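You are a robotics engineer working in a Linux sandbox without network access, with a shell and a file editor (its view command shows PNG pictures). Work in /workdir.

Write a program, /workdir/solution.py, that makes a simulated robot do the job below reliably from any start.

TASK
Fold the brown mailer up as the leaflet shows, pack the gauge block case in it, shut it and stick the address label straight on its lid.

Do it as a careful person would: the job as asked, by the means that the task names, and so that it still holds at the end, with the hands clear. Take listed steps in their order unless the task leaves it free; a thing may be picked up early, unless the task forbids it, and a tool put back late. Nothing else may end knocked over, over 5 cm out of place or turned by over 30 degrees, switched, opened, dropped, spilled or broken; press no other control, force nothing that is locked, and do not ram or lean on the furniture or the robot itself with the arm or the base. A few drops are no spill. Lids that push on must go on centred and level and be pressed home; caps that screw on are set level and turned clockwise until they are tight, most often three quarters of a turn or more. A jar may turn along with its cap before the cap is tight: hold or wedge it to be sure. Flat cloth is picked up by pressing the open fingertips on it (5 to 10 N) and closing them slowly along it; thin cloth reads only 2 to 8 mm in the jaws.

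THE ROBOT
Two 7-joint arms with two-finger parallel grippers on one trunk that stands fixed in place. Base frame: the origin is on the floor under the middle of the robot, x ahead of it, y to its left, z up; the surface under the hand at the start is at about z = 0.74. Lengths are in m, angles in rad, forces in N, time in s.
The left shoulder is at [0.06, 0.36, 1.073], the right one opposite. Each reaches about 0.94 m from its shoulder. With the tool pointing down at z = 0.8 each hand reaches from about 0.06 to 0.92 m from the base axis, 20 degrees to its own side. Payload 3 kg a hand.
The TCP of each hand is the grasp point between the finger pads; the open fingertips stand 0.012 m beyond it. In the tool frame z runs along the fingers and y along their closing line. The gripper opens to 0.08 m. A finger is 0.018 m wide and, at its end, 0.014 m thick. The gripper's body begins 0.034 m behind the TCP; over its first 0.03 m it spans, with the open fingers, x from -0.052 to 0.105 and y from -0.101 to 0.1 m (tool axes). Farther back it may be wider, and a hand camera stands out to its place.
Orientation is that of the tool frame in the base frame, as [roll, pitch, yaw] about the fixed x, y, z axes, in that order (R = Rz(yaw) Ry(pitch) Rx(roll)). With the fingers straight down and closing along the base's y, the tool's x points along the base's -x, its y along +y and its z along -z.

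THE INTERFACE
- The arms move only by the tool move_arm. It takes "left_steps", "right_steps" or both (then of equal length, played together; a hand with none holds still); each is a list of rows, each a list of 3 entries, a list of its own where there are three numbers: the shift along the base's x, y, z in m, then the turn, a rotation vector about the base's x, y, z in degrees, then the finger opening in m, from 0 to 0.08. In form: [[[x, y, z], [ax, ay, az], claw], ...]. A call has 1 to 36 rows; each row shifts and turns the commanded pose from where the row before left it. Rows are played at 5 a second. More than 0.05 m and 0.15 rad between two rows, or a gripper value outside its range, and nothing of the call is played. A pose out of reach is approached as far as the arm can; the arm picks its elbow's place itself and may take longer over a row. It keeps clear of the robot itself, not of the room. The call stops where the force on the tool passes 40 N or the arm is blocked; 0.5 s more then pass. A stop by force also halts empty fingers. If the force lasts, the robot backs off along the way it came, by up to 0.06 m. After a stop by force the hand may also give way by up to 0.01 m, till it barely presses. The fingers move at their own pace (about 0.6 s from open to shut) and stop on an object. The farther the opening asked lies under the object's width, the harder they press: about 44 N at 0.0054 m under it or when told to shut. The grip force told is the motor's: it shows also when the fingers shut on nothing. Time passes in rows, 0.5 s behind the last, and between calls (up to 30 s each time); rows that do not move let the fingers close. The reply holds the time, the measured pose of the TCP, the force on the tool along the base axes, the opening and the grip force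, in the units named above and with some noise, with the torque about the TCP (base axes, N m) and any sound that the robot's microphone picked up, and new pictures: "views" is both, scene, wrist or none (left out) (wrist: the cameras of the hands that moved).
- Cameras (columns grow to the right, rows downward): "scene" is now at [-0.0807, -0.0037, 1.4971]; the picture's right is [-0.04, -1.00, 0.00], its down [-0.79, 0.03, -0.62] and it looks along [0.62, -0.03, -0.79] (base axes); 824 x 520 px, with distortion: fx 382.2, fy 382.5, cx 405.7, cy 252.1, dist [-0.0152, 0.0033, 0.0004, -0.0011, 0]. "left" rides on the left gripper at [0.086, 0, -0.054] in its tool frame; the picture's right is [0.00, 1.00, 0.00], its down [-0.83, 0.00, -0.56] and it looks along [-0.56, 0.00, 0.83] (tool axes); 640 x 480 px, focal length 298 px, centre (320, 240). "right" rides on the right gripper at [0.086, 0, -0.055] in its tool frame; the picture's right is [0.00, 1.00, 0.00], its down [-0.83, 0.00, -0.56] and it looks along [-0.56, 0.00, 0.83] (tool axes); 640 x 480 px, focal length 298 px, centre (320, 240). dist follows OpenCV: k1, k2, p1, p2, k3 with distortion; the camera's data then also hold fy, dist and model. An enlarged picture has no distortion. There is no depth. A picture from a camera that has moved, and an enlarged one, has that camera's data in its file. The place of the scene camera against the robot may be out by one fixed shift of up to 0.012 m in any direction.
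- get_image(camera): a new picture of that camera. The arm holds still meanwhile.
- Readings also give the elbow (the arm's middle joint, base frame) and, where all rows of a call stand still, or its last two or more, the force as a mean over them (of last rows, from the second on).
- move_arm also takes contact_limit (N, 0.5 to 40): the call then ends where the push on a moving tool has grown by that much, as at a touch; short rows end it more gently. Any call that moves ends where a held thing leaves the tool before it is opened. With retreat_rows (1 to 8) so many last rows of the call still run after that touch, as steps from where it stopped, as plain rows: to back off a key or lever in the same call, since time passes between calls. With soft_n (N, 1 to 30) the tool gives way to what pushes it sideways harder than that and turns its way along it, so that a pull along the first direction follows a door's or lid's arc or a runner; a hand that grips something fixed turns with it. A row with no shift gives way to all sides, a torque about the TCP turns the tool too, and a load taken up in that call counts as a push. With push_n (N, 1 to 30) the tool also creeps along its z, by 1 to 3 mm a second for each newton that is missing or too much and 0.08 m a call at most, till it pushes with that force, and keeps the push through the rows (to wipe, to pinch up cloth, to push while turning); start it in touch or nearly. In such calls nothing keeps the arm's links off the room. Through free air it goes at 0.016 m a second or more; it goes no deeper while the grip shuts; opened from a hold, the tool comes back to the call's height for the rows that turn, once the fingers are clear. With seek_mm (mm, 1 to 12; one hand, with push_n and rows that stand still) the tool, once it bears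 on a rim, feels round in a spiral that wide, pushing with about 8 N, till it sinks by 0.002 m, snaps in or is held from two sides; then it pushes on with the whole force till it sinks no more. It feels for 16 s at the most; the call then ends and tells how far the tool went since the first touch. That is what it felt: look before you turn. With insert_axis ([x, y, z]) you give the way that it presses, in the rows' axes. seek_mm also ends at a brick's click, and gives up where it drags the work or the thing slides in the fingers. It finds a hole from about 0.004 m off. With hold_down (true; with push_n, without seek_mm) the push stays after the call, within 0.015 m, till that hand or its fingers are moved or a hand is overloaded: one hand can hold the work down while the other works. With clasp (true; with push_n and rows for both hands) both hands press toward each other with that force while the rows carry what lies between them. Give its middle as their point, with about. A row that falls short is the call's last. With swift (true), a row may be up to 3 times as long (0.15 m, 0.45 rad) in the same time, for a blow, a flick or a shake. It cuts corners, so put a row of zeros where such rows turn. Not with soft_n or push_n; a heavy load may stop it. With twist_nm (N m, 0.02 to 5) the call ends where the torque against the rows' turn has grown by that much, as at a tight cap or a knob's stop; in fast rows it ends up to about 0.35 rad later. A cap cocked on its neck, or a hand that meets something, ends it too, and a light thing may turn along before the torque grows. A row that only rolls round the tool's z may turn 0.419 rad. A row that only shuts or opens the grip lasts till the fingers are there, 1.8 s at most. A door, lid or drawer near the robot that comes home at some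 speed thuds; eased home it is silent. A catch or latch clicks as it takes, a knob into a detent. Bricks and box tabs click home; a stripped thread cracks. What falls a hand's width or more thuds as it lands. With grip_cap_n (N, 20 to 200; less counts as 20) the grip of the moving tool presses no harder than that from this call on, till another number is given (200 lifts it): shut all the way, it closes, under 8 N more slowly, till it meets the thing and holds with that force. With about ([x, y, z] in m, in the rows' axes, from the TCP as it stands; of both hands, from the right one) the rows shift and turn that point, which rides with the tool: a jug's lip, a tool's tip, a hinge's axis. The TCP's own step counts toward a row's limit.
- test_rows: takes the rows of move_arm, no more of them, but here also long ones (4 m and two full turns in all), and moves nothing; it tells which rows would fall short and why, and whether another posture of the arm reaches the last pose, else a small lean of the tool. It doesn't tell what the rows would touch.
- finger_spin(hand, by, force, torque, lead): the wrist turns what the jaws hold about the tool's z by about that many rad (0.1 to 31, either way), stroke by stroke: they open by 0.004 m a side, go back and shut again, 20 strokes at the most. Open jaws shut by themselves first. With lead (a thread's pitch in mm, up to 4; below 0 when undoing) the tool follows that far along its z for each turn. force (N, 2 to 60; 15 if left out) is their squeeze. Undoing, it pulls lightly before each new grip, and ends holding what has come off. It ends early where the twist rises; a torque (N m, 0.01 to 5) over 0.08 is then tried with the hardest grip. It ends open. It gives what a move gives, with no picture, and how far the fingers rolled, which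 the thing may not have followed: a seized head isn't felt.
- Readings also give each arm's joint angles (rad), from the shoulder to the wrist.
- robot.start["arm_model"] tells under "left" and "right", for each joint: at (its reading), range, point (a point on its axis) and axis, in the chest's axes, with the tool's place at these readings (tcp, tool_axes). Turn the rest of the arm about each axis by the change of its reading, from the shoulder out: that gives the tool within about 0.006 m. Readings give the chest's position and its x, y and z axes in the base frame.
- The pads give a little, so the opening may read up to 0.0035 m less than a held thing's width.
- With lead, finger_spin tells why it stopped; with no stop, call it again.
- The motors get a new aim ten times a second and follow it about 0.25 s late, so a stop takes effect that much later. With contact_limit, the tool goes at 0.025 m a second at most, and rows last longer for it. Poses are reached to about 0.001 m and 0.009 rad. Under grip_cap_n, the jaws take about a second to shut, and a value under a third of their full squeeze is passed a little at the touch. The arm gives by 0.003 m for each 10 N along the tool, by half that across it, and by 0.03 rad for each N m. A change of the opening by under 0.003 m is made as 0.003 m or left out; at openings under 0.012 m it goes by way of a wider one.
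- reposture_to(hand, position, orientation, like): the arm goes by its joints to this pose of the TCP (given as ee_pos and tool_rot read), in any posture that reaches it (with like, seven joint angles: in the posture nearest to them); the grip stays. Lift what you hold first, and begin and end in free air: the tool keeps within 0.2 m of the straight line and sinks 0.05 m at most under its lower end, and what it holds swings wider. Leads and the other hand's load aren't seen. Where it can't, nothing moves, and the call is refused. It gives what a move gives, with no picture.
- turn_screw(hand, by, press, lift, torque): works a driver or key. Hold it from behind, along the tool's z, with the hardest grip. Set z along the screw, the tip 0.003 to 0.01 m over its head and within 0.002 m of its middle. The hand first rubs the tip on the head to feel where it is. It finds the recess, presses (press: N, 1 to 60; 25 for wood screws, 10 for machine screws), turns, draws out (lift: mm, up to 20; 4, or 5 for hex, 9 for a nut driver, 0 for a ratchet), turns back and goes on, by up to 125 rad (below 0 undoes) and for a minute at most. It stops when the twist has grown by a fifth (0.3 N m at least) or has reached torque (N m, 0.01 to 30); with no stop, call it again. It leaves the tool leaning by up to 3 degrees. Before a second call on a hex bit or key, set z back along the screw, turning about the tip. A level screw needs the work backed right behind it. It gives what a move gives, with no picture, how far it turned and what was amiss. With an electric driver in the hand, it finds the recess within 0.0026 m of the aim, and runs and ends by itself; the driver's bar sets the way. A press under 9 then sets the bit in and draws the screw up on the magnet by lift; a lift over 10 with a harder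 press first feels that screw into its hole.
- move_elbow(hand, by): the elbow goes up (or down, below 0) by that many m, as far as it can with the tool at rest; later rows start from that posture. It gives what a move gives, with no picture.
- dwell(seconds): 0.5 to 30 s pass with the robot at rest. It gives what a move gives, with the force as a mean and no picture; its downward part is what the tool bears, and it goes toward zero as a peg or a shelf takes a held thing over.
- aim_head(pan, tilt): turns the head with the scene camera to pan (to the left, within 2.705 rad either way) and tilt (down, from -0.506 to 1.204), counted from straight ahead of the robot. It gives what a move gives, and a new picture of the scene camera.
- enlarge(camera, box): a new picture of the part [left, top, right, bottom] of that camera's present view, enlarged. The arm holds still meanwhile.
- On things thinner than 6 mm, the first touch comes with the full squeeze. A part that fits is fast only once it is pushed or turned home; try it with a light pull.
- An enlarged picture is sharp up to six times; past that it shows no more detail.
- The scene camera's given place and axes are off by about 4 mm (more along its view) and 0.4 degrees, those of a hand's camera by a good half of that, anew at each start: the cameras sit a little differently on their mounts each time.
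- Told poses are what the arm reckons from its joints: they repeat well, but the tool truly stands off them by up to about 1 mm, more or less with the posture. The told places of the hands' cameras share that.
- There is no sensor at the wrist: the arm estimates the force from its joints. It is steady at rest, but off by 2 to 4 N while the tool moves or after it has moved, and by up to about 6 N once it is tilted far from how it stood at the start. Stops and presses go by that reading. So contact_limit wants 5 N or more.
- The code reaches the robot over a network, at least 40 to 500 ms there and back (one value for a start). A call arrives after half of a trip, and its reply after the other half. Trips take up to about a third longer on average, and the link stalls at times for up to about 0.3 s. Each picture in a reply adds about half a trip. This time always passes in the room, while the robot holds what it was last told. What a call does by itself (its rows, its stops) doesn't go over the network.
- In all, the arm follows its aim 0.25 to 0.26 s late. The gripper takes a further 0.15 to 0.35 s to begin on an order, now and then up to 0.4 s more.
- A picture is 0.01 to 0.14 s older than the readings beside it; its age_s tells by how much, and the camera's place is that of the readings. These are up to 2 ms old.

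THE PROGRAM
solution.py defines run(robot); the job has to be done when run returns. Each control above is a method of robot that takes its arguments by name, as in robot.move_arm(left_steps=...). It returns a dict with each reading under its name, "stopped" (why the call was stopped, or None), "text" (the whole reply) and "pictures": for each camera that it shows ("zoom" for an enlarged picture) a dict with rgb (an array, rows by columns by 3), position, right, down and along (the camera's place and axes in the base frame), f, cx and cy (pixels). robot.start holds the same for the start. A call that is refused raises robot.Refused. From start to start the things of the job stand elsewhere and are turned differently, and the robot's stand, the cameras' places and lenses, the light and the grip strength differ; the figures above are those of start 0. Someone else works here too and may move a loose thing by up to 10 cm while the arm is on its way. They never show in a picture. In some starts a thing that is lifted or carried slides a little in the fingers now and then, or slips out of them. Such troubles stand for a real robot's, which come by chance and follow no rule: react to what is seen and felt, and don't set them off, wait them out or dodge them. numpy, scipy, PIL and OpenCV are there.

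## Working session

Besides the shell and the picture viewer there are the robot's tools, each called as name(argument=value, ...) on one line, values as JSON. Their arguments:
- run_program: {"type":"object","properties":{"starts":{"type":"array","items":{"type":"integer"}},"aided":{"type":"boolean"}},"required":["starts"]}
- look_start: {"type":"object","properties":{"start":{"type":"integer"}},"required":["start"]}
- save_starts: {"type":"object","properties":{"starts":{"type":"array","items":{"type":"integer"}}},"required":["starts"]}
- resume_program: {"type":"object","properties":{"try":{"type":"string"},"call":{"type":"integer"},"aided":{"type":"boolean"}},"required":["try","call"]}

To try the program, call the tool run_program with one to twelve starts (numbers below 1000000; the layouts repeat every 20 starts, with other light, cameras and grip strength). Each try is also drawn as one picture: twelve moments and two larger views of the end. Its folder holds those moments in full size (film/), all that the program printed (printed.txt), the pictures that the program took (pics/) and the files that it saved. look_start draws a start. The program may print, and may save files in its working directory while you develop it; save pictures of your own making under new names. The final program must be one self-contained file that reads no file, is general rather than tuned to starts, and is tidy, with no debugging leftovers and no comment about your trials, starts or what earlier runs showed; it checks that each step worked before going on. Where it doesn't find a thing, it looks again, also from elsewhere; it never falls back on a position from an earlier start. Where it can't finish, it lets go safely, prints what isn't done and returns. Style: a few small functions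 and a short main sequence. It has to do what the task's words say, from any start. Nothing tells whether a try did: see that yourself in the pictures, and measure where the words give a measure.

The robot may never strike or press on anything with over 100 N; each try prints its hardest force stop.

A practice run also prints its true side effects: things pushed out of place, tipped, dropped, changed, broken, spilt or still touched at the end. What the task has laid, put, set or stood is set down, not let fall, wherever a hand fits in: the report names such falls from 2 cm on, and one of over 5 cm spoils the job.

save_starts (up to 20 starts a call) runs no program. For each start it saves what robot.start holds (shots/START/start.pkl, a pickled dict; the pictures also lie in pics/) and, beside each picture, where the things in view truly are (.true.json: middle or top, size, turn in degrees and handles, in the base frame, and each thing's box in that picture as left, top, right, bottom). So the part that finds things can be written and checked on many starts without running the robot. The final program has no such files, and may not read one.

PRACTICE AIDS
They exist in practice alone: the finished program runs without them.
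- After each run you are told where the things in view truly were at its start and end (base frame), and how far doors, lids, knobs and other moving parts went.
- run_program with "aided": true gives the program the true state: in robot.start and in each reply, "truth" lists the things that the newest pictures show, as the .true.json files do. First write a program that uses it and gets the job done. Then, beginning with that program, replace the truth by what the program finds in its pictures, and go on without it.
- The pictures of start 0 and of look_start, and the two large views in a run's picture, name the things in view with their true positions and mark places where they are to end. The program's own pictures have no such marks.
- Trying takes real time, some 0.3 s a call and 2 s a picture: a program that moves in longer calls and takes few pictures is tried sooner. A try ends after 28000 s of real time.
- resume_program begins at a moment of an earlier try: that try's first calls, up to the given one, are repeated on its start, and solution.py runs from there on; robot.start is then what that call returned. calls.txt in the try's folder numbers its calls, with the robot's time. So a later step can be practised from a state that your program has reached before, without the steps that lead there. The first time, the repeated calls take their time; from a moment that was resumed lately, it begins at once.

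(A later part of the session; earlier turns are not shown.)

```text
start 62: the program ran to its end; ended at 1619 s after 779 calls; force stops 1, the hardest at 42 N; side effects: gauge block case was let fall 3 cm into its place; picture: runs/088_start62/film.png
truly, at the start (base frame, m): brown mailer middle [0.54, -0.134, 0.741], turned -63.0 degrees; gauge block case middle [0.811, -0.262, 0.752], turned 168.0 degrees; brown mailer inside top [0.544, -0.133, 0.743], turned -63.0 degrees; address label middle [0.688, 0.26, 0.815], turned -79.0 degrees; square plug gauge middle [0.524, -0.357, 0.786], turned -90.0 degrees; small round plug gauge middle [0.58, -0.357, 0.786], turned -90.0 degrees; triangle plug gauge middle [0.636, -0.357, 0.786], turned -90.0 degrees; gauge holder middle [0.608, -0.357, 0.748], turned -90.0 degrees; large round plug gauge middle [0.692, -0.357, 0.786], turned -90.0 degrees; brown mailer right front ear middle [0.523, -0.265, 0.741], turned to -0.0 degrees (shut 90.0, open 0.0); brown mailer right inner wall middle [0.618, -0.284, 0.741], turned to 0.0 degrees (shut 90.0, open 0.0); brown mailer right wall top middle [0.605, -0.259, 0.741], turned to 0.0 degrees (shut 90.0, open 0.0); brown mailer right outer wall middle [0.592, -0.235, 0.741], turned to -0.0 degrees (shut 90.0, open 0.0); valve block middle [0.598, -0.512, 0.753], turned -90.0 degrees; brown mailer left inner wall middle [0.463, 0.015, 0.741], turned to 0.0 degrees (shut 90.0, open 0.0); brown mailer left back ear middle [0.558, -0.004, 0.741], turned to 0.0 degrees (shut 90.0, open 0.0)
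truly, at the end (base frame, m): brown mailer middle [0.658, 0.072, 0.741], turned -78.0 degrees; gauge block case middle [0.669, 0.069, 0.755], turned -85.0 degrees; brown mailer inside top [0.662, 0.073, 0.743], turned -78.0 degrees; address label middle [0.688, 0.26, 0.815], turned -79.0 degrees; square plug gauge middle [0.524, -0.357, 0.786], turned -90.0 degrees; small round plug gauge middle [0.58, -0.357, 0.786], turned -90.0 degrees; triangle plug gauge middle [0.636, -0.357, 0.786], turned -90.0 degrees; valve block middle [0.598, -0.512, 0.753], turned -90.0 degrees; gauge holder middle [0.608, -0.357, 0.748], turned -90.0 degrees; large round plug gauge middle [0.692, -0.357, 0.786], turned -90.0 degrees; brown mailer left lid wing middle [0.641, 0.146, 0.807], turned to 94.7 degrees (shut 90.0, open 0.0); brown mailer left wall top middle [0.64, 0.156, 0.791], turned to 85.4 degrees (shut 90.0, open 0.0); brown mailer left front ear middle [0.611, 0.149, 0.764], turned to 89.4 degrees (shut 90.0, open 0.0); brown mailer left outer wall middle [0.639, 0.159, 0.766], turned to 89.4 degrees (shut 90.0, open 0.0)
truly, parts that move: brown mailer right front ear turns from 90 (shut) to 0 (open) degrees: -0 at the start, -37.2 to 153.9 on the way, 89.4 at the end; brown mailer right inner wall turns from 90 (shut) to 0 (open) degrees: 0 at the start, 0 to 136.2 on the way, 98.9 at the end; brown mailer right wall top turns from 90 (shut) to 0 (open) degrees: 0 at the start, -0.6 to 81.6 on the way, 80.1 at the end; brown mailer right outer wall turns from 90 (shut) to 0 (open) degrees: -0 at the start, -0 to 90.6 on the way, 89.5 at the end; brown mailer left inner wall turns from 90 (shut) to 0 (open) degrees: 0 at the start, 0 to 131.5 on the way, 93.8 at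 the end; brown mailer left back ear turns from 90 (shut) to 0 (open) degrees: 0 at the start, -26.6 to 151.6 on the way, 89.4 at the end; brown mailer front wall turns from 90 (shut) to 0 (open) degrees: 0 at the start, 0 to 148.9 on the way, 90.8 at the end; brown mailer right back ear turns from 90 (shut) to 0 (open) degrees: 0 at the start, -26.6 to 150.2 on the way, 89.4 at the end

start 73: the program ran to its end; ended at 1738 s after 978 calls; force stops 1, the hardest at 42 N; side effects: none; picture: runs/088_start73/film.png
truly, at the start (base frame, m): brown mailer middle [0.394, 0.046, 0.741], turned -91.0 degrees; gauge block case middle [0.594, -0.194, 0.752], turned -79.0 degrees; brown mailer inside top [0.398, 0.046, 0.743], turned -91.0 degrees; address label middle [0.494, 0.316, 0.815], turned -90.0 degrees; triangle plug gauge middle [0.486, -0.307, 0.786], turned -90.0 degrees; large round plug gauge middle [0.542, -0.307, 0.786], turned -90.0 degrees; small round plug gauge middle [0.43, -0.307, 0.786], turned -90.0 degrees; label feeder middle [0.537, 0.316, 0.777], turned -90.0 degrees; square plug gauge middle [0.374, -0.307, 0.786], turned -90.0 degrees; gauge holder middle [0.458, -0.307, 0.748], turned -90.0 degrees; brown mailer right back ear middle [0.467, -0.063, 0.741], turned to 0.0 degrees (shut 90.0, open 0.0); brown mailer right inner wall middle [0.39, -0.122, 0.741], turned to 0.0 degrees (shut 90.0, open 0.0); brown mailer right lid wing middle [0.545, -0.052, 0.741], turned to 0.0 degrees (shut 90.0, open 0.0); brown mailer right wall top middle [0.39, -0.095, 0.741], turned to 0.0 degrees (shut 90.0, open 0.0); brown mailer right outer wall middle [0.391, -0.067, 0.741], turned to -0.0 degrees (shut 90.0, open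 0.0); brown mailer right front ear middle [0.315, -0.059, 0.741], turned to -0.0 degrees (shut 90.0, open 0.0)
truly, at the end (base frame, m): brown mailer middle [0.6, 0.12, 0.741], turned -74.0 degrees; gauge block case middle [0.619, 0.119, 0.755], turned -80.0 degrees; brown mailer inside top [0.604, 0.121, 0.743], turned -74.0 degrees; address label middle [0.494, 0.316, 0.815], turned -90.0 degrees; small round plug gauge middle [0.43, -0.307, 0.786], turned -90.0 degrees; square plug gauge middle [0.374, -0.307, 0.786], turned -90.0 degrees; triangle plug gauge middle [0.486, -0.307, 0.786], turned -90.0 degrees; valve block middle [0.448, -0.462, 0.753], turned -90.0 degrees; large round plug gauge middle [0.542, -0.307, 0.786], turned -90.0 degrees; label feeder middle [0.537, 0.316, 0.777], turned -90.0 degrees; gauge holder middle [0.458, -0.307, 0.748], turned -90.0 degrees; brown mailer left lid wing middle [0.578, 0.193, 0.807], turned to 94.0 degrees (shut 90.0, open 0.0); brown mailer left wall top middle [0.577, 0.202, 0.791], turned to 81.5 degrees (shut 90.0, open 0.0); brown mailer left front ear middle [0.548, 0.194, 0.764], turned to 89.5 degrees (shut 90.0, open 0.0); brown mailer left outer wall middle [0.576, 0.205, 0.766], turned to 89.5 degrees (shut 90.0, open 0.0); brown mailer left inner wall middle [0.578, 0.198, 0.767], turned to 97.6 degrees (shut 90.0, open 0.0)
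truly, parts that move: brown mailer right back ear turns from 90 (shut) to 0 (open) degrees: 0 at the start, -29 to 153.2 on the way, 89.4 at the end; brown mailer right inner wall turns from 90 (shut) to 0 (open) degrees: 0 at the start, 0 to 138.6 on the way, 93.1 at the end; brown mailer right lid wing turns from 90 (shut) to 0 (open) degrees: 0 at the start, 0 to 160.4 on the way, 91.2 at the end; brown mailer right wall top turns from 90 (shut) to 0 (open) degrees: 0 at the start, -0.7 to 88.1 on the way, 86 at the end; brown mailer right outer wall turns from 90 (shut) to 0 (open) degrees: -0 at the start, -0 to 90.6 on the way, 89.4 at the end; brown mailer right front ear turns from 90 (shut) to 0 (open) degrees: -0 at the start, -42.6 to 152.1 on the way, 89.4 at the end; brown mailer left inner wall turns from 90 (shut) to 0 (open) degrees: 0 at the start, 0 to 130.7 on the way, 97.6 at the end; brown mailer left wall top turns from 90 (shut) to 0 (open) degrees: 0 at the start, -0.7 to 82.3 on the way, 81.5 at the end

start 79: the program ran to its end; ended at 1479 s after 813 calls; force stops 0; side effects: none; picture: runs/088_start79/film.png
truly, at the start (base frame, m): brown mailer middle [0.547, 0.027, 0.741], turned -100.0 degrees; gauge block case middle [0.643, -0.216, 0.752], turned -71.0 degrees; brown mailer inside top [0.551, 0.026, 0.743], turned -100.0 degrees; address label middle [0.662, 0.229, 0.815], turned -68.0 degrees; square plug gauge middle [0.524, -0.357, 0.786], turned -90.0 degrees; small round plug gauge middle [0.58, -0.357, 0.786], turned -90.0 degrees; triangle plug gauge middle [0.636, -0.357, 0.786], turned -90.0 degrees; brown mailer right inner wall middle [0.517, -0.138, 0.741], turned to 0.0 degrees (shut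 90.0, open 0.0); brown mailer right wall top middle [0.522, -0.112, 0.741], turned to 0.0 degrees (shut 90.0, open 0.0); gauge holder middle [0.608, -0.357, 0.748], turned -90.0 degrees; large round plug gauge middle [0.692, -0.357, 0.786], turned -90.0 degrees; label feeder middle [0.702, 0.245, 0.777], turned -68.0 degrees; brown mailer right outer wall middle [0.527, -0.084, 0.741], turned to -0.0 degrees (shut 90.0, open 0.0); brown mailer right back ear middle [0.602, -0.092, 0.741], turned to 0.0 degrees (shut 90.0, open 0.0); brown mailer right front ear middle [0.453, -0.065, 0.741], turned to -0.0 degrees (shut 90.0, open 0.0); brown mailer left inner wall middle [0.577, 0.193, 0.741], turned to 0.0 degrees (shut 90.0, open 0.0)
truly, at the end (base frame, m): brown mailer middle [0.58, 0.057, 0.741], turned -80.0 degrees; gauge block case middle [0.588, 0.054, 0.755], turned -86.0 degrees; brown mailer inside top [0.584, 0.057, 0.743], turned -80.0 degrees; address label middle [0.662, 0.229, 0.815], turned -68.0 degrees; square plug gauge middle [0.524, -0.357, 0.786], turned -90.0 degrees; small round plug gauge middle [0.58, -0.357, 0.786], turned -90.0 degrees; triangle plug gauge middle [0.636, -0.357, 0.786], turned -90.0 degrees; valve block middle [0.598, -0.512, 0.753], turned -90.0 degrees; gauge holder middle [0.608, -0.357, 0.748], turned -90.0 degrees; large round plug gauge middle [0.692, -0.357, 0.786], turned -90.0 degrees; brown mailer left lid wing middle [0.566, 0.131, 0.807], turned to 95.3 degrees (shut 90.0, open 0.0); brown mailer left wall top middle [0.565, 0.141, 0.791], turned to 81.5 degrees (shut 90.0, open 0.0); brown mailer left front ear middle [0.536, 0.135, 0.764], turned to 89.5 degrees (shut 90.0, open 0.0); brown mailer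 left outer wall middle [0.565, 0.144, 0.766], turned to 89.5 degrees (shut 90.0, open 0.0); brown mailer left inner wall middle [0.566, 0.137, 0.767], turned to 97.5 degrees (shut 90.0, open 0.0); label feeder middle [0.702, 0.245, 0.777], turned -68.0 degrees
truly, parts that move: brown mailer right inner wall turns from 90 (shut) to 0 (open) degrees: 0 at the start, 0 to 134.9 on the way, 93.2 at the end; brown mailer right wall top turns from 90 (shut) to 0 (open) degrees: 0 at the start, -0.7 to 87.8 on the way, 85.9 at the end; brown mailer right outer wall turns from 90 (shut) to 0 (open) degrees: -0 at the start, -0.1 to 90.6 on the way, 89.4 at the end; brown mailer right back ear turns from 90 (shut) to 0 (open) degrees: 0 at the start, -27.3 to 149.8 on the way, 89.4 at the end; brown mailer right front ear turns from 90 (shut) to 0 (open) degrees: -0 at the start, -29.2 to 153.5 on the way, 89.4 at the end; brown mailer left inner wall turns from 90 (shut) to 0 (open) degrees: 0 at the start, 0 to 131.3 on the way, 97.5 at the end; brown mailer right lid wing turns from 90 (shut) to 0 (open) degrees: 0 at the start, 0 to 161.1 on the way, 93 at the end; brown mailer left front ear turns from 90 (shut) to 0 (open) degrees: -0 at the start, -29.2 to 154.2 on the way, 89.5 at the end

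start 74: the program ran to its end; ended at 1297 s after 745 calls; force stops 1, the hardest at 40 N; side effects: none; picture: runs/088_start74/film.png
truly, at the start (base frame, m): brown mailer middle [0.388, -0.163, 0.741], turned -94.0 degrees; gauge block case middle [0.67, -0.329, 0.752], turned 71.0 degrees; brown mailer inside top [0.392, -0.163, 0.743], turned -94.0 degrees; address label middle [0.556, 0.138, 0.815], turned -88.0 degrees; square plug gauge middle [0.424, -0.507, 0.786], turned -90.0 degrees; brown mailer right inner wall middle [0.376, -0.331, 0.741], turned to 0.0 degrees (shut 90.0, open 0.0); small round plug gauge middle [0.48, -0.507, 0.786], turned -90.0 degrees; brown mailer right wall top middle [0.378, -0.303, 0.741], turned to 0.0 degrees (shut 90.0, open 0.0); brown mailer right back ear middle [0.456, -0.276, 0.741], turned to 0.0 degrees (shut 90.0, open 0.0); label feeder middle [0.599, 0.139, 0.777], turned -88.0 degrees; brown mailer right outer wall middle [0.38, -0.275, 0.741], turned to 0.0 degrees (shut 90.0, open 0.0); triangle plug gauge middle [0.536, -0.507, 0.786], turned -90.0 degrees; brown mailer right lid wing middle [0.534, -0.268, 0.741], turned to 0.0 degrees (shut 90.0, open 0.0); brown mailer left inner wall middle [0.4, 0.005, 0.741], turned to 0.0 degrees (shut 90.0, open 0.0); brown mailer left wall top middle [0.398, -0.022, 0.741], turned to 0.0 degrees (shut 90.0, open 0.0); brown mailer left back ear middle [0.471, -0.061, 0.741], turned to 0.0 degrees (shut 90.0, open 0.0)
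truly, at the end (base frame, m): brown mailer middle [0.512, -0.015, 0.741], turned -80.0 degrees; address label middle [0.517, -0.036, 0.79], turned -81.0 degrees; square plug gauge middle [0.424, -0.507, 0.786], turned -90.0 degrees; small round plug gauge middle [0.48, -0.507, 0.786], turned -90.0 degrees; triangle plug gauge middle [0.536, -0.507, 0.786], turned -90.0 degrees; gauge holder middle [0.508, -0.507, 0.748], turned -90.0 degrees; large round plug gauge middle [0.592, -0.507, 0.786], turned -90.0 degrees; valve block middle [0.498, -0.662, 0.753], turned -90.0 degrees; brown mailer right wall top middle [0.527, -0.099, 0.791], turned to 86.7 degrees (shut 90.0, open 0.0); brown mailer right front ear middle [0.497, -0.104, 0.765], turned to 89.4 degrees (shut 90.0, open 0.0); label feeder middle [0.599, 0.139, 0.777], turned -88.0 degrees; brown mailer right outer wall middle [0.528, -0.102, 0.766], turned to 89.4 degrees (shut 90.0, open 0.0); brown mailer left wall top middle [0.497, 0.069, 0.791], turned to 83.4 degrees (shut 90.0, open 0.0); brown mailer right inner wall middle [0.526, -0.095, 0.767], turned to 92.5 degrees (shut 90.0, open 0.0); brown mailer right lid wing middle [0.526, -0.09, 0.77], turned to 92.0 degrees (shut 90.0, open 0.0)
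truly, parts that move: brown mailer right inner wall turns from 90 (shut) to 0 (open) degrees: 0 at the start, 0 to 136.6 on the way, 92.5 at the end; brown mailer right wall top turns from 90 (shut) to 0 (open) degrees: 0 at the start, -0.6 to 88.6 on the way, 86.7 at the end; brown mailer right back ear turns from 90 (shut) to 0 (open) degrees: 0 at the start, -28 to 150 on the way, 89.4 at the end; brown mailer right outer wall turns from 90 (shut) to 0 (open) degrees: 0 at the start, 0 to 90.6 on the way, 89.4 at the end; brown mailer right lid wing turns from 90 (shut) to 0 (open) degrees: 0 at the start, 0 to 159.4 on the way, 92 at the end; brown mailer left inner wall turns from 90 (shut) to 0 (open) degrees: 0 at the start, 0 to 132 on the way, 95.7 at the end; brown mailer left wall top turns from 90 (shut) to 0 (open) degrees: 0 at the start, -0.7 to 85.9 on the way, 83.4 at the end; brown mailer left back ear turns from 90 (shut) to 0 (open) degrees: 0 at the start, -28 to 148.9 on the way, 89.5 at the end

start 76: the program ran to its end; ended at 1215 s after 714 calls; force stops 0; side effects: none; picture: runs/088_start76/film.png
truly, at the start (base frame, m): brown mailer middle [0.435, 0.104, 0.741], turned -100.0 degrees; gauge block case middle [0.6, -0.144, 0.752], turned 31.0 degrees; brown mailer inside top [0.439, 0.103, 0.743], turned -100.0 degrees; address label middle [0.577, 0.335, 0.815], turned -95.0 degrees; large round plug gauge middle [0.592, -0.307, 0.786], turned -90.0 degrees; triangle plug gauge middle [0.536, -0.307, 0.786], turned -90.0 degrees; label feeder middle [0.62, 0.332, 0.777], turned -95.0 degrees; small round plug gauge middle [0.48, -0.307, 0.786], turned -90.0 degrees; square plug gauge middle [0.424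, -0.307, 0.786], turned -90.0 degrees; gauge holder middle [0.508, -0.307, 0.748], turned -90.0 degrees; brown mailer right lid wing middle [0.569, -0.017, 0.741], turned to 0.0 degrees (shut 90.0, open 0.0); brown mailer right back ear middle [0.49, -0.016, 0.741], turned to 0.0 degrees (shut 90.0, open 0.0); brown mailer left inner wall middle [0.466, 0.269, 0.741], turned to 0.0 degrees (shut 90.0, open 0.0); brown mailer left wall top middle [0.461, 0.242, 0.741], turned to 0.0 degrees (shut 90.0, open 0.0); brown mailer right inner wall middle [0.405, -0.062, 0.741], turned to 0.0 degrees (shut 90.0, open 0.0); brown mailer left back ear middle [0.529, 0.196, 0.741], turned to 0.0 degrees (shut 90.0, open 0.0)
truly, at the end (base frame, m): brown mailer middle [0.463, 0.061, 0.741], turned -76.0 degrees; address label middle [0.47, 0.042, 0.79], turned -77.0 degrees; square plug gauge middle [0.424, -0.307, 0.786], turned -90.0 degrees; small round plug gauge middle [0.48, -0.307, 0.786], turned -90.0 degrees; triangle plug gauge middle [0.536, -0.307, 0.786], turned -90.0 degrees; valve block middle [0.498, -0.462, 0.753], turned -90.0 degrees; gauge holder middle [0.508, -0.307, 0.748], turned -90.0 degrees; large round plug gauge middle [0.592, -0.307, 0.786], turned -90.0 degrees; label feeder middle [0.62, 0.332, 0.777], turned -95.0 degrees; brown mailer left wall top middle [0.443, 0.144, 0.791], turned to 86.5 degrees (shut 90.0, open 0.0); brown mailer left outer wall middle [0.442, 0.147, 0.766], turned to 89.4 degrees (shut 90.0, open 0.0); brown mailer left inner wall middle [0.444, 0.14, 0.767], turned to 92.6 degrees (shut 90.0, open 0.0); brown mailer left lid wing middle [0.446, 0.135, 0.771], turned to 93.8 degrees (shut 90.0, open 0.0); brown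 mailer left front ear middle [0.414, 0.137, 0.765], turned to 89.4 degrees (shut 90.0, open 0.0); brown mailer lid middle [0.464, 0.061, 0.788], turned to 91.5 degrees (shut 90.0, open 0.0)
truly, parts that move: brown mailer right lid wing turns from 90 (shut) to 0 (open) degrees: 0 at the start, 0 to 162.1 on the way, 95.4 at the end; brown mailer right back ear turns from 90 (shut) to 0 (open) degrees: 0 at the start, -26.4 to 151.4 on the way, 89.4 at the end; brown mailer left inner wall turns from 90 (shut) to 0 (open) degrees: 0 at the start, 0 to 127.9 on the way, 92.6 at the end; brown mailer left wall top turns from 90 (shut) to 0 (open) degrees: 0 at the start, -0.7 to 89.3 on the way, 86.5 at the end; brown mailer right inner wall turns from 90 (shut) to 0 (open) degrees: 0 at the start, 0 to 139.5 on the way, 92.9 at the end; brown mailer left back ear turns from 90 (shut) to 0 (open) degrees: 0 at the start, -26.4 to 151.2 on the way, 89.4 at the end; brown mailer left front ear turns from 90 (shut) to 0 (open) degrees: -0 at the start, -46.4 to 149.2 on the way, 89.4 at the end; brown mailer left outer wall turns from 90 (shut) to 0 (open) degrees: -0 at the start, -0.1 to 90.5 on the way, 89.4 at the end

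start 78: the program ran to its end; ended at 514 s after 279 calls; force stops 5, the hardest at 48 N; side effects: none; picture: runs/088_start78/film.png
truly, at the start (base frame, m): brown mailer middle [0.49, 0.065, 0.741], turned 126.0 degrees; gauge block case middle [0.59, -0.266, 0.752], turned -172.0 degrees; brown mailer inside top [0.486, 0.062, 0.743], turned 126.0 degrees; address label middle [0.541, 0.257, 0.815], turned -79.0 degrees; label feeder middle [0.583, 0.265, 0.777], turned -79.0 degrees; large round plug gauge middle [0.642, -0.357, 0.786], turned -90.0 degrees; triangle plug gauge middle [0.586, -0.357, 0.786], turned -90.0 degrees; brown mailer left inner wall middle [0.588, -0.072, 0.741], turned to 0.0 degrees (shut 90.0, open 0.0); mailer leaflet middle [0.911, -0.05, 0.873], turned -94.0 degrees; brown mailer left wall top middle [0.572, -0.049, 0.741], turned to 0.0 degrees (shut 90.0, open 0.0); brown mailer right front ear middle [0.488, 0.196, 0.741], turned to -0.0 degrees (shut 90.0, open 0.0); small round plug gauge middle [0.53, -0.357, 0.786], turned -90.0 degrees; brown mailer left outer wall middle [0.556, -0.027, 0.741], turned to -0.0 degrees (shut 90.0, open 0.0); brown mailer front wall middle [0.552, 0.11, 0.741], turned to 0.0 degrees (shut 90.0, open 0.0); brown mailer left front ear middle [0.614, 0.022, 0.741], turned to -0.0 degrees (shut 90.0, open 0.0); brown mailer left back ear middle [0.491, -0.067, 0.741], turned to 0.0 degrees (shut 90.0, open 0.0)
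truly, at the end (base frame, m): brown mailer middle [0.477, 0.01, 0.742], turned -160.0 degrees; gauge block case middle [0.59, -0.266, 0.752], turned -172.0 degrees; brown mailer inside top [0.478, 0.007, 0.743], turned -160.0 degrees; address label middle [0.541, 0.257, 0.815], turned -79.0 degrees; square plug gauge middle [0.474, -0.357, 0.786], turned -90.0 degrees; small round plug gauge middle [0.53, -0.357, 0.786], turned -90.0 degrees; triangle plug gauge middle [0.586, -0.357, 0.786], turned -90.0 degrees; valve block middle [0.548, -0.512, 0.753], turned -90.0 degrees; gauge holder middle [0.558, -0.357, 0.748], turned -90.0 degrees; large round plug gauge middle [0.642, -0.357, 0.786], turned -90.0 degrees; label feeder middle [0.583, 0.265, 0.777], turned -79.0 degrees; brown mailer right lid wing middle [0.442, -0.167, 0.742], turned to 0.0 degrees (shut 90.0, open 0.0); brown mailer tuck flap middle [0.555, -0.2, 0.742], turned to 0.1 degrees (shut 90.0, open 0.0); brown mailer lid middle [0.53, -0.132, 0.742], turned to -0.0 degrees (shut 90.0, open 0.0); brown mailer right back ear middle [0.403, -0.098, 0.742], turned to 0.0 degrees (shut 90.0, open 0.0); brown mailer left front ear middle [0.551, 0.119, 0.742], turned to 0.2 degrees (shut 90.0, open 0.0)
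truly, parts that move: brown mailer left inner wall turns from 90 (shut) to 0 (open) degrees: 0 at the start, 0 to 0 on the way, 0 at the end; brown mailer left wall top turns from 90 (shut) to 0 (open) degrees: 0 at the start, 0 to 0 on the way, 0 at the end; brown mailer right front ear turns from 90 (shut) to 0 (open) degrees: -0 at the start, -0.7 to -0 on the way, -0.7 at the end; brown mailer left outer wall turns from 90 (shut) to 0 (open) degrees: -0 at the start, -0 to 0.1 on the way, 0.1 at the end; brown mailer front wall turns from 90 (shut) to 0 (open) degrees: 0 at the start, 0 to 0.1 on the way, 0.1 at the end; brown mailer left front ear turns from 90 (shut) to 0 (open) degrees: -0 at the start, -0 to 0.2 on the way, 0.2 at the end; brown mailer left back ear turns from 90 (shut) to 0 (open) degrees: 0 at the start, 0 to 0.1 on the way, 0.1 at the end; brown mailer right inner wall turns from 90 (shut) to 0 (open) degrees: 0 at the start, 0 to 0 on the way, -0 at the end

start 71: the program ran to its end; ended at 1576 s after 885 calls; force stops 1, the hardest at 40 N; side effects: none; picture: runs/088_start71/film.png
truly, at the start (base frame, m): brown mailer middle [0.491, -0.011, 0.741], turned 74.0 degrees; gauge block case middle [0.521, -0.216, 0.752], turned 39.0 degrees; brown mailer inside top [0.487, -0.01, 0.743], turned 74.0 degrees; address label middle [0.581, 0.273, 0.815], turned -62.0 degrees; label feeder middle [0.619, 0.294, 0.777], turned -62.0 degrees; triangle plug gauge middle [0.536, -0.357, 0.786], turned -90.0 degrees; large round plug gauge middle [0.592, -0.357, 0.786], turned -90.0 degrees; small round plug gauge middle [0.48, -0.357, 0.786], turned -90.0 degrees; square plug gauge middle [0.424, -0.357,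 0.786], turned -90.0 degrees; gauge holder middle [0.508, -0.357, 0.748], turned -90.0 degrees; brown mailer left front ear middle [0.533, -0.136, 0.741], turned to -0.0 degrees (shut 90.0, open 0.0); brown mailer left inner wall middle [0.443, -0.172, 0.741], turned to 0.0 degrees (shut 90.0, open 0.0); brown mailer right inner wall middle [0.538, 0.15, 0.741], turned to 0.0 degrees (shut 90.0, open 0.0); brown mailer left wall top middle [0.451, -0.146, 0.741], turned to 0.0 degrees (shut 90.0, open 0.0); brown mailer left outer wall middle [0.459, -0.12, 0.741], turned to -0.0 degrees (shut 90.0, open 0.0); brown mailer right wall top middle [0.53, 0.124, 0.741], turned to 0.0 degrees (shut 90.0, open 0.0)
truly, at the end (base frame, m): brown mailer middle [0.638, 0.09, 0.741], turned -75.0 degrees; gauge block case middle [0.65, 0.087, 0.755], turned -83.0 degrees; brown mailer inside top [0.642, 0.091, 0.743], turned -75.0 degrees; address label middle [0.581, 0.273, 0.815], turned -62.0 degrees; square plug gauge middle [0.424, -0.357, 0.786], turned -90.0 degrees; small round plug gauge middle [0.48, -0.357, 0.786], turned -90.0 degrees; triangle plug gauge middle [0.536, -0.357, 0.786], turned -90.0 degrees; valve block middle [0.498, -0.512, 0.753], turned -90.0 degrees; gauge holder middle [0.508, -0.357, 0.748], turned -90.0 degrees; large round plug gauge middle [0.592, -0.357, 0.786], turned -90.0 degrees; label feeder middle [0.619, 0.294, 0.777], turned -62.0 degrees; brown mailer left lid wing middle [0.618, 0.163, 0.807], turned to 94.9 degrees (shut 90.0, open 0.0); brown mailer left wall top middle [0.617, 0.173, 0.791], turned to 79.5 degrees (shut 90.0, open 0.0); brown mailer left front ear middle [0.588, 0.165, 0.764], turned to 89.5 degrees (shut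 90.0, open 0.0); brown mailer left outer wall middle [0.616, 0.176, 0.766], turned to 89.5 degrees (shut 90.0, open 0.0); brown mailer left inner wall middle [0.617, 0.169, 0.768], turned to 99.5 degrees (shut 90.0, open 0.0)
truly, parts that move: brown mailer left front ear turns from 90 (shut) to 0 (open) degrees: -0 at the start, -37.6 to 153.2 on the way, 89.5 at the end; brown mailer left inner wall turns from 90 (shut) to 0 (open) degrees: 0 at the start, 0 to 130.6 on the way, 99.5 at the end; brown mailer right inner wall turns from 90 (shut) to 0 (open) degrees: 0 at the start, 0 to 138.7 on the way, 99.6 at the end; brown mailer left wall top turns from 90 (shut) to 0 (open) degrees: 0 at the start, -0.6 to 80.2 on the way, 79.5 at the end; brown mailer left outer wall turns from 90 (shut) to 0 (open) degrees: -0 at the start, -0.1 to 90.5 on the way, 89.5 at the end; brown mailer right wall top turns from 90 (shut) to 0 (open) degrees: 0 at the start, -0.6 to 80.1 on the way, 79.4 at the end; brown mailer front wall turns from 90 (shut) to 0 (open) degrees: 0 at the start, 0 to 149 on the way, 90.8 at the end; brown mailer left back ear turns from 90 (shut) to 0 (open) degrees: 0 at the start, -28.5 to 151.4 on the way, 89.5 at the end

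start 61: the program ran to its end; ended at 1502 s after 831 calls; force stops 5, the hardest at 42 N; side effects: none; picture: runs/088_start61/film.png
truly, at the start (base frame, m): brown mailer middle [0.543, -0.071, 0.741], turned -87.0 degrees; gauge block case middle [0.679, -0.288, 0.752], turned -70.0 degrees; brown mailer inside top [0.547, -0.071, 0.743], turned -87.0 degrees; address label middle [0.659, 0.144, 0.815], turned -92.0 degrees; small round plug gauge middle [0.58, -0.457, 0.786], turned -90.0 degrees; triangle plug gauge middle [0.636, -0.457, 0.786], turned -90.0 degrees; large round plug gauge middle [0.692, -0.457, 0.786], turned -90.0 degrees; brown mailer right inner wall middle [0.553, -0.239, 0.741], turned to 0.0 degrees (shut 90.0, open 0.0); square plug gauge middle [0.524, -0.457, 0.786], turned -90.0 degrees; brown mailer left inner wall middle [0.533, 0.097, 0.741], turned to 0.0 degrees (shut 90.0, open 0.0); brown mailer right wall top middle [0.551, -0.212, 0.741], turned to 0.0 degrees (shut 90.0, open 0.0); label feeder middle [0.702, 0.142, 0.777], turned -92.0 degrees; brown mailer right back ear middle [0.625, -0.174, 0.741], turned to 0.0 degrees (shut 90.0, open 0.0); brown mailer right outer wall middle [0.55, -0.184, 0.741], turned to -0.0 degrees (shut 90.0, open 0.0); brown mailer left wall top middle [0.534, 0.07, 0.741], turned to 0.0 degrees (shut 90.0, open 0.0); gauge holder middle [0.608, -0.457, 0.748], turned -90.0 degrees
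truly, at the end (base frame, m): brown mailer middle [0.607, 0.029, 0.741], turned -76.0 degrees; gauge block case middle [0.62, 0.027, 0.755], turned -84.0 degrees; brown mailer inside top [0.61, 0.03, 0.743], turned -76.0 degrees; address label middle [0.659, 0.144, 0.815], turned -92.0 degrees; square plug gauge middle [0.524, -0.457, 0.786], turned -90.0 degrees; small round plug gauge middle [0.58, -0.457, 0.786], turned -90.0 degrees; triangle plug gauge middle [0.636, -0.457, 0.786], turned -90.0 degrees; gauge holder middle [0.608, -0.457, 0.748], turned -90.0 degrees; large round plug gauge middle [0.692, -0.457, 0.786], turned -90.0 degrees; valve block middle [0.598, -0.612, 0.753], turned -90.0 degrees; brown mailer left wall top middle [0.585, 0.112, 0.791], turned to 85.2 degrees (shut 90.0, open 0.0); brown mailer left lid wing middle [0.585, 0.103, 0.79], turned to 91.6 degrees (shut 90.0, open 0.0); brown mailer left front ear middle [0.556, 0.104, 0.765], turned to 89.4 degrees (shut 90.0, open 0.0); brown mailer left outer wall middle [0.585, 0.115, 0.766], turned to 89.4 degrees (shut 90.0, open 0.0)
truly, parts that move: brown mailer right inner wall turns from 90 (shut) to 0 (open) degrees: 0 at the start, 0 to 131.7 on the way, 91.3 at the end; brown mailer left inner wall turns from 90 (shut) to 0 (open) degrees: 0 at the start, 0 to 125 on the way, 93.9 at the end; brown mailer right wall top turns from 90 (shut) to 0 (open) degrees: 0 at the start, -0.7 to 89.7 on the way, 87.8 at the end; brown mailer right back ear turns from 90 (shut) to 0 (open) degrees: 0 at the start, -25.6 to 151 on the way, 89.4 at the end; brown mailer right outer wall turns from 90 (shut) to 0 (open) degrees: -0 at the start, -0.1 to 90.6 on the way, 89.4 at the end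; brown mailer left wall top turns from 90 (shut) to 0 (open) degrees: 0 at the start, -0.6 to 87.1 on the way, 85.2 at the end; brown mailer right lid wing turns from 90 (shut) to 0 (open) degrees: 0 at the start, 0 to 163.1 on the way, 96.5 at the end; brown mailer right front ear turns from 90 (shut) to 0 (open) degrees: -0 at the start, -36 to 151.6 on the way, 89.4 at the end

start 69: the program ran to its end; ended at 1379 s after 774 calls; force stops 0; side effects: none; picture: runs/088_start69/film.png
truly, at the start (base frame, m): brown mailer middle [0.529, -0.085, 0.741], turned -100.0 degrees; gauge block case middle [0.665, -0.314, 0.752], turned -58.0 degrees; brown mailer inside top [0.533, -0.085, 0.743], turned -100.0 degrees; address label middle [0.628, 0.197, 0.815], turned -92.0 degrees; brown mailer right inner wall middle [0.499, -0.25, 0.741], turned to 0.0 degrees (shut 90.0, open 0.0); brown mailer right wall top middle [0.504, -0.223, 0.741], turned to 0.0 degrees (shut 90.0, open 0.0); brown mailer right outer wall middle [0.509, -0.196, 0.741], turned to -0.0 degrees (shut 90.0, open 0.0); brown mailer right back ear middle [0.584, -0.204, 0.741], turned to 0.0 degrees (shut 90.0, open 0.0); brown mailer right front ear middle [0.435, -0.177, 0.741], turned to -0.0 degrees (shut 90.0, open 0.0); label feeder middle [0.671, 0.196, 0.777], turned -92.0 degrees; brown mailer right lid wing middle [0.663, -0.205, 0.741], turned to 0.0 degrees (shut 90.0, open 0.0); square plug gauge middle [0.524, -0.457, 0.786], turned -90.0 degrees; small round plug gauge middle [0.58, -0.457, 0.786], turned -90.0 degrees; brown mailer back wall middle [0.605, -0.098, 0.741], turned to -0.0 degrees (shut 90.0, open 0.0); triangle plug gauge middle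 [0.636, -0.457, 0.786], turned -90.0 degrees; brown mailer left inner wall middle [0.56, 0.081, 0.741], turned to 0.0 degrees (shut 90.0, open 0.0)
truly, at the end (base frame, m): brown mailer middle [0.581, 0.063, 0.741], turned -75.0 degrees; address label middle [0.589, 0.043, 0.79], turned -75.0 degrees; square plug gauge middle [0.524, -0.457, 0.786], turned -90.0 degrees; small round plug gauge middle [0.58, -0.457, 0.786], turned -90.0 degrees; triangle plug gauge middle [0.636, -0.457, 0.786], turned -90.0 degrees; gauge holder middle [0.608, -0.457, 0.748], turned -90.0 degrees; large round plug gauge middle [0.692, -0.457, 0.786], turned -90.0 degrees; valve block middle [0.598, -0.612, 0.753], turned -90.0 degrees; brown mailer left wall top middle [0.56, 0.145, 0.791], turned to 78.6 degrees (shut 90.0, open 0.0); brown mailer left front ear middle [0.531, 0.137, 0.765], turned to 89.4 degrees (shut 90.0, open 0.0); brown mailer left outer wall middle [0.559, 0.148, 0.766], turned to 89.5 degrees (shut 90.0, open 0.0); brown mailer left inner wall middle [0.561, 0.141, 0.768], turned to 100.4 degrees (shut 90.0, open 0.0); brown mailer left lid wing middle [0.563, 0.136, 0.771], turned to 94.2 degrees (shut 90.0, open 0.0); label feeder middle [0.671, 0.196, 0.777], turned -92.0 degrees
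truly, parts that move: brown mailer right inner wall turns from 90 (shut) to 0 (open) degrees: 0 at the start, 0 to 137.8 on the way, 93.3 at the end; brown mailer right wall top turns from 90 (shut) to 0 (open) degrees: 0 at the start, -0.7 to 88 on the way, 85.9 at the end; brown mailer right outer wall turns from 90 (shut) to 0 (open) degrees: -0 at the start, -0.1 to 90.6 on the way, 89.4 at the end; brown mailer right back ear turns from 90 (shut) to 0 (open) degrees: 0 at the start, -28.5 to 150.5 on the way, 89.4 at the end; brown mailer right front ear turns from 90 (shut) to 0 (open) degrees: -0 at the start, -43.1 to 152.5 on the way, 89.4 at the end; brown mailer right lid wing turns from 90 (shut) to 0 (open) degrees: 0 at the start, 0 to 158.4 on the way, 93.2 at the end; brown mailer back wall turns from 90 (shut) to 0 (open) degrees: -0 at the start, -0 to 148.4 on the way, 91.2 at the end; brown mailer left inner wall turns from 90 (shut) to 0 (open) degrees: 0 at the start, 0 to 132.1 on the way, 100.4 at the end
```

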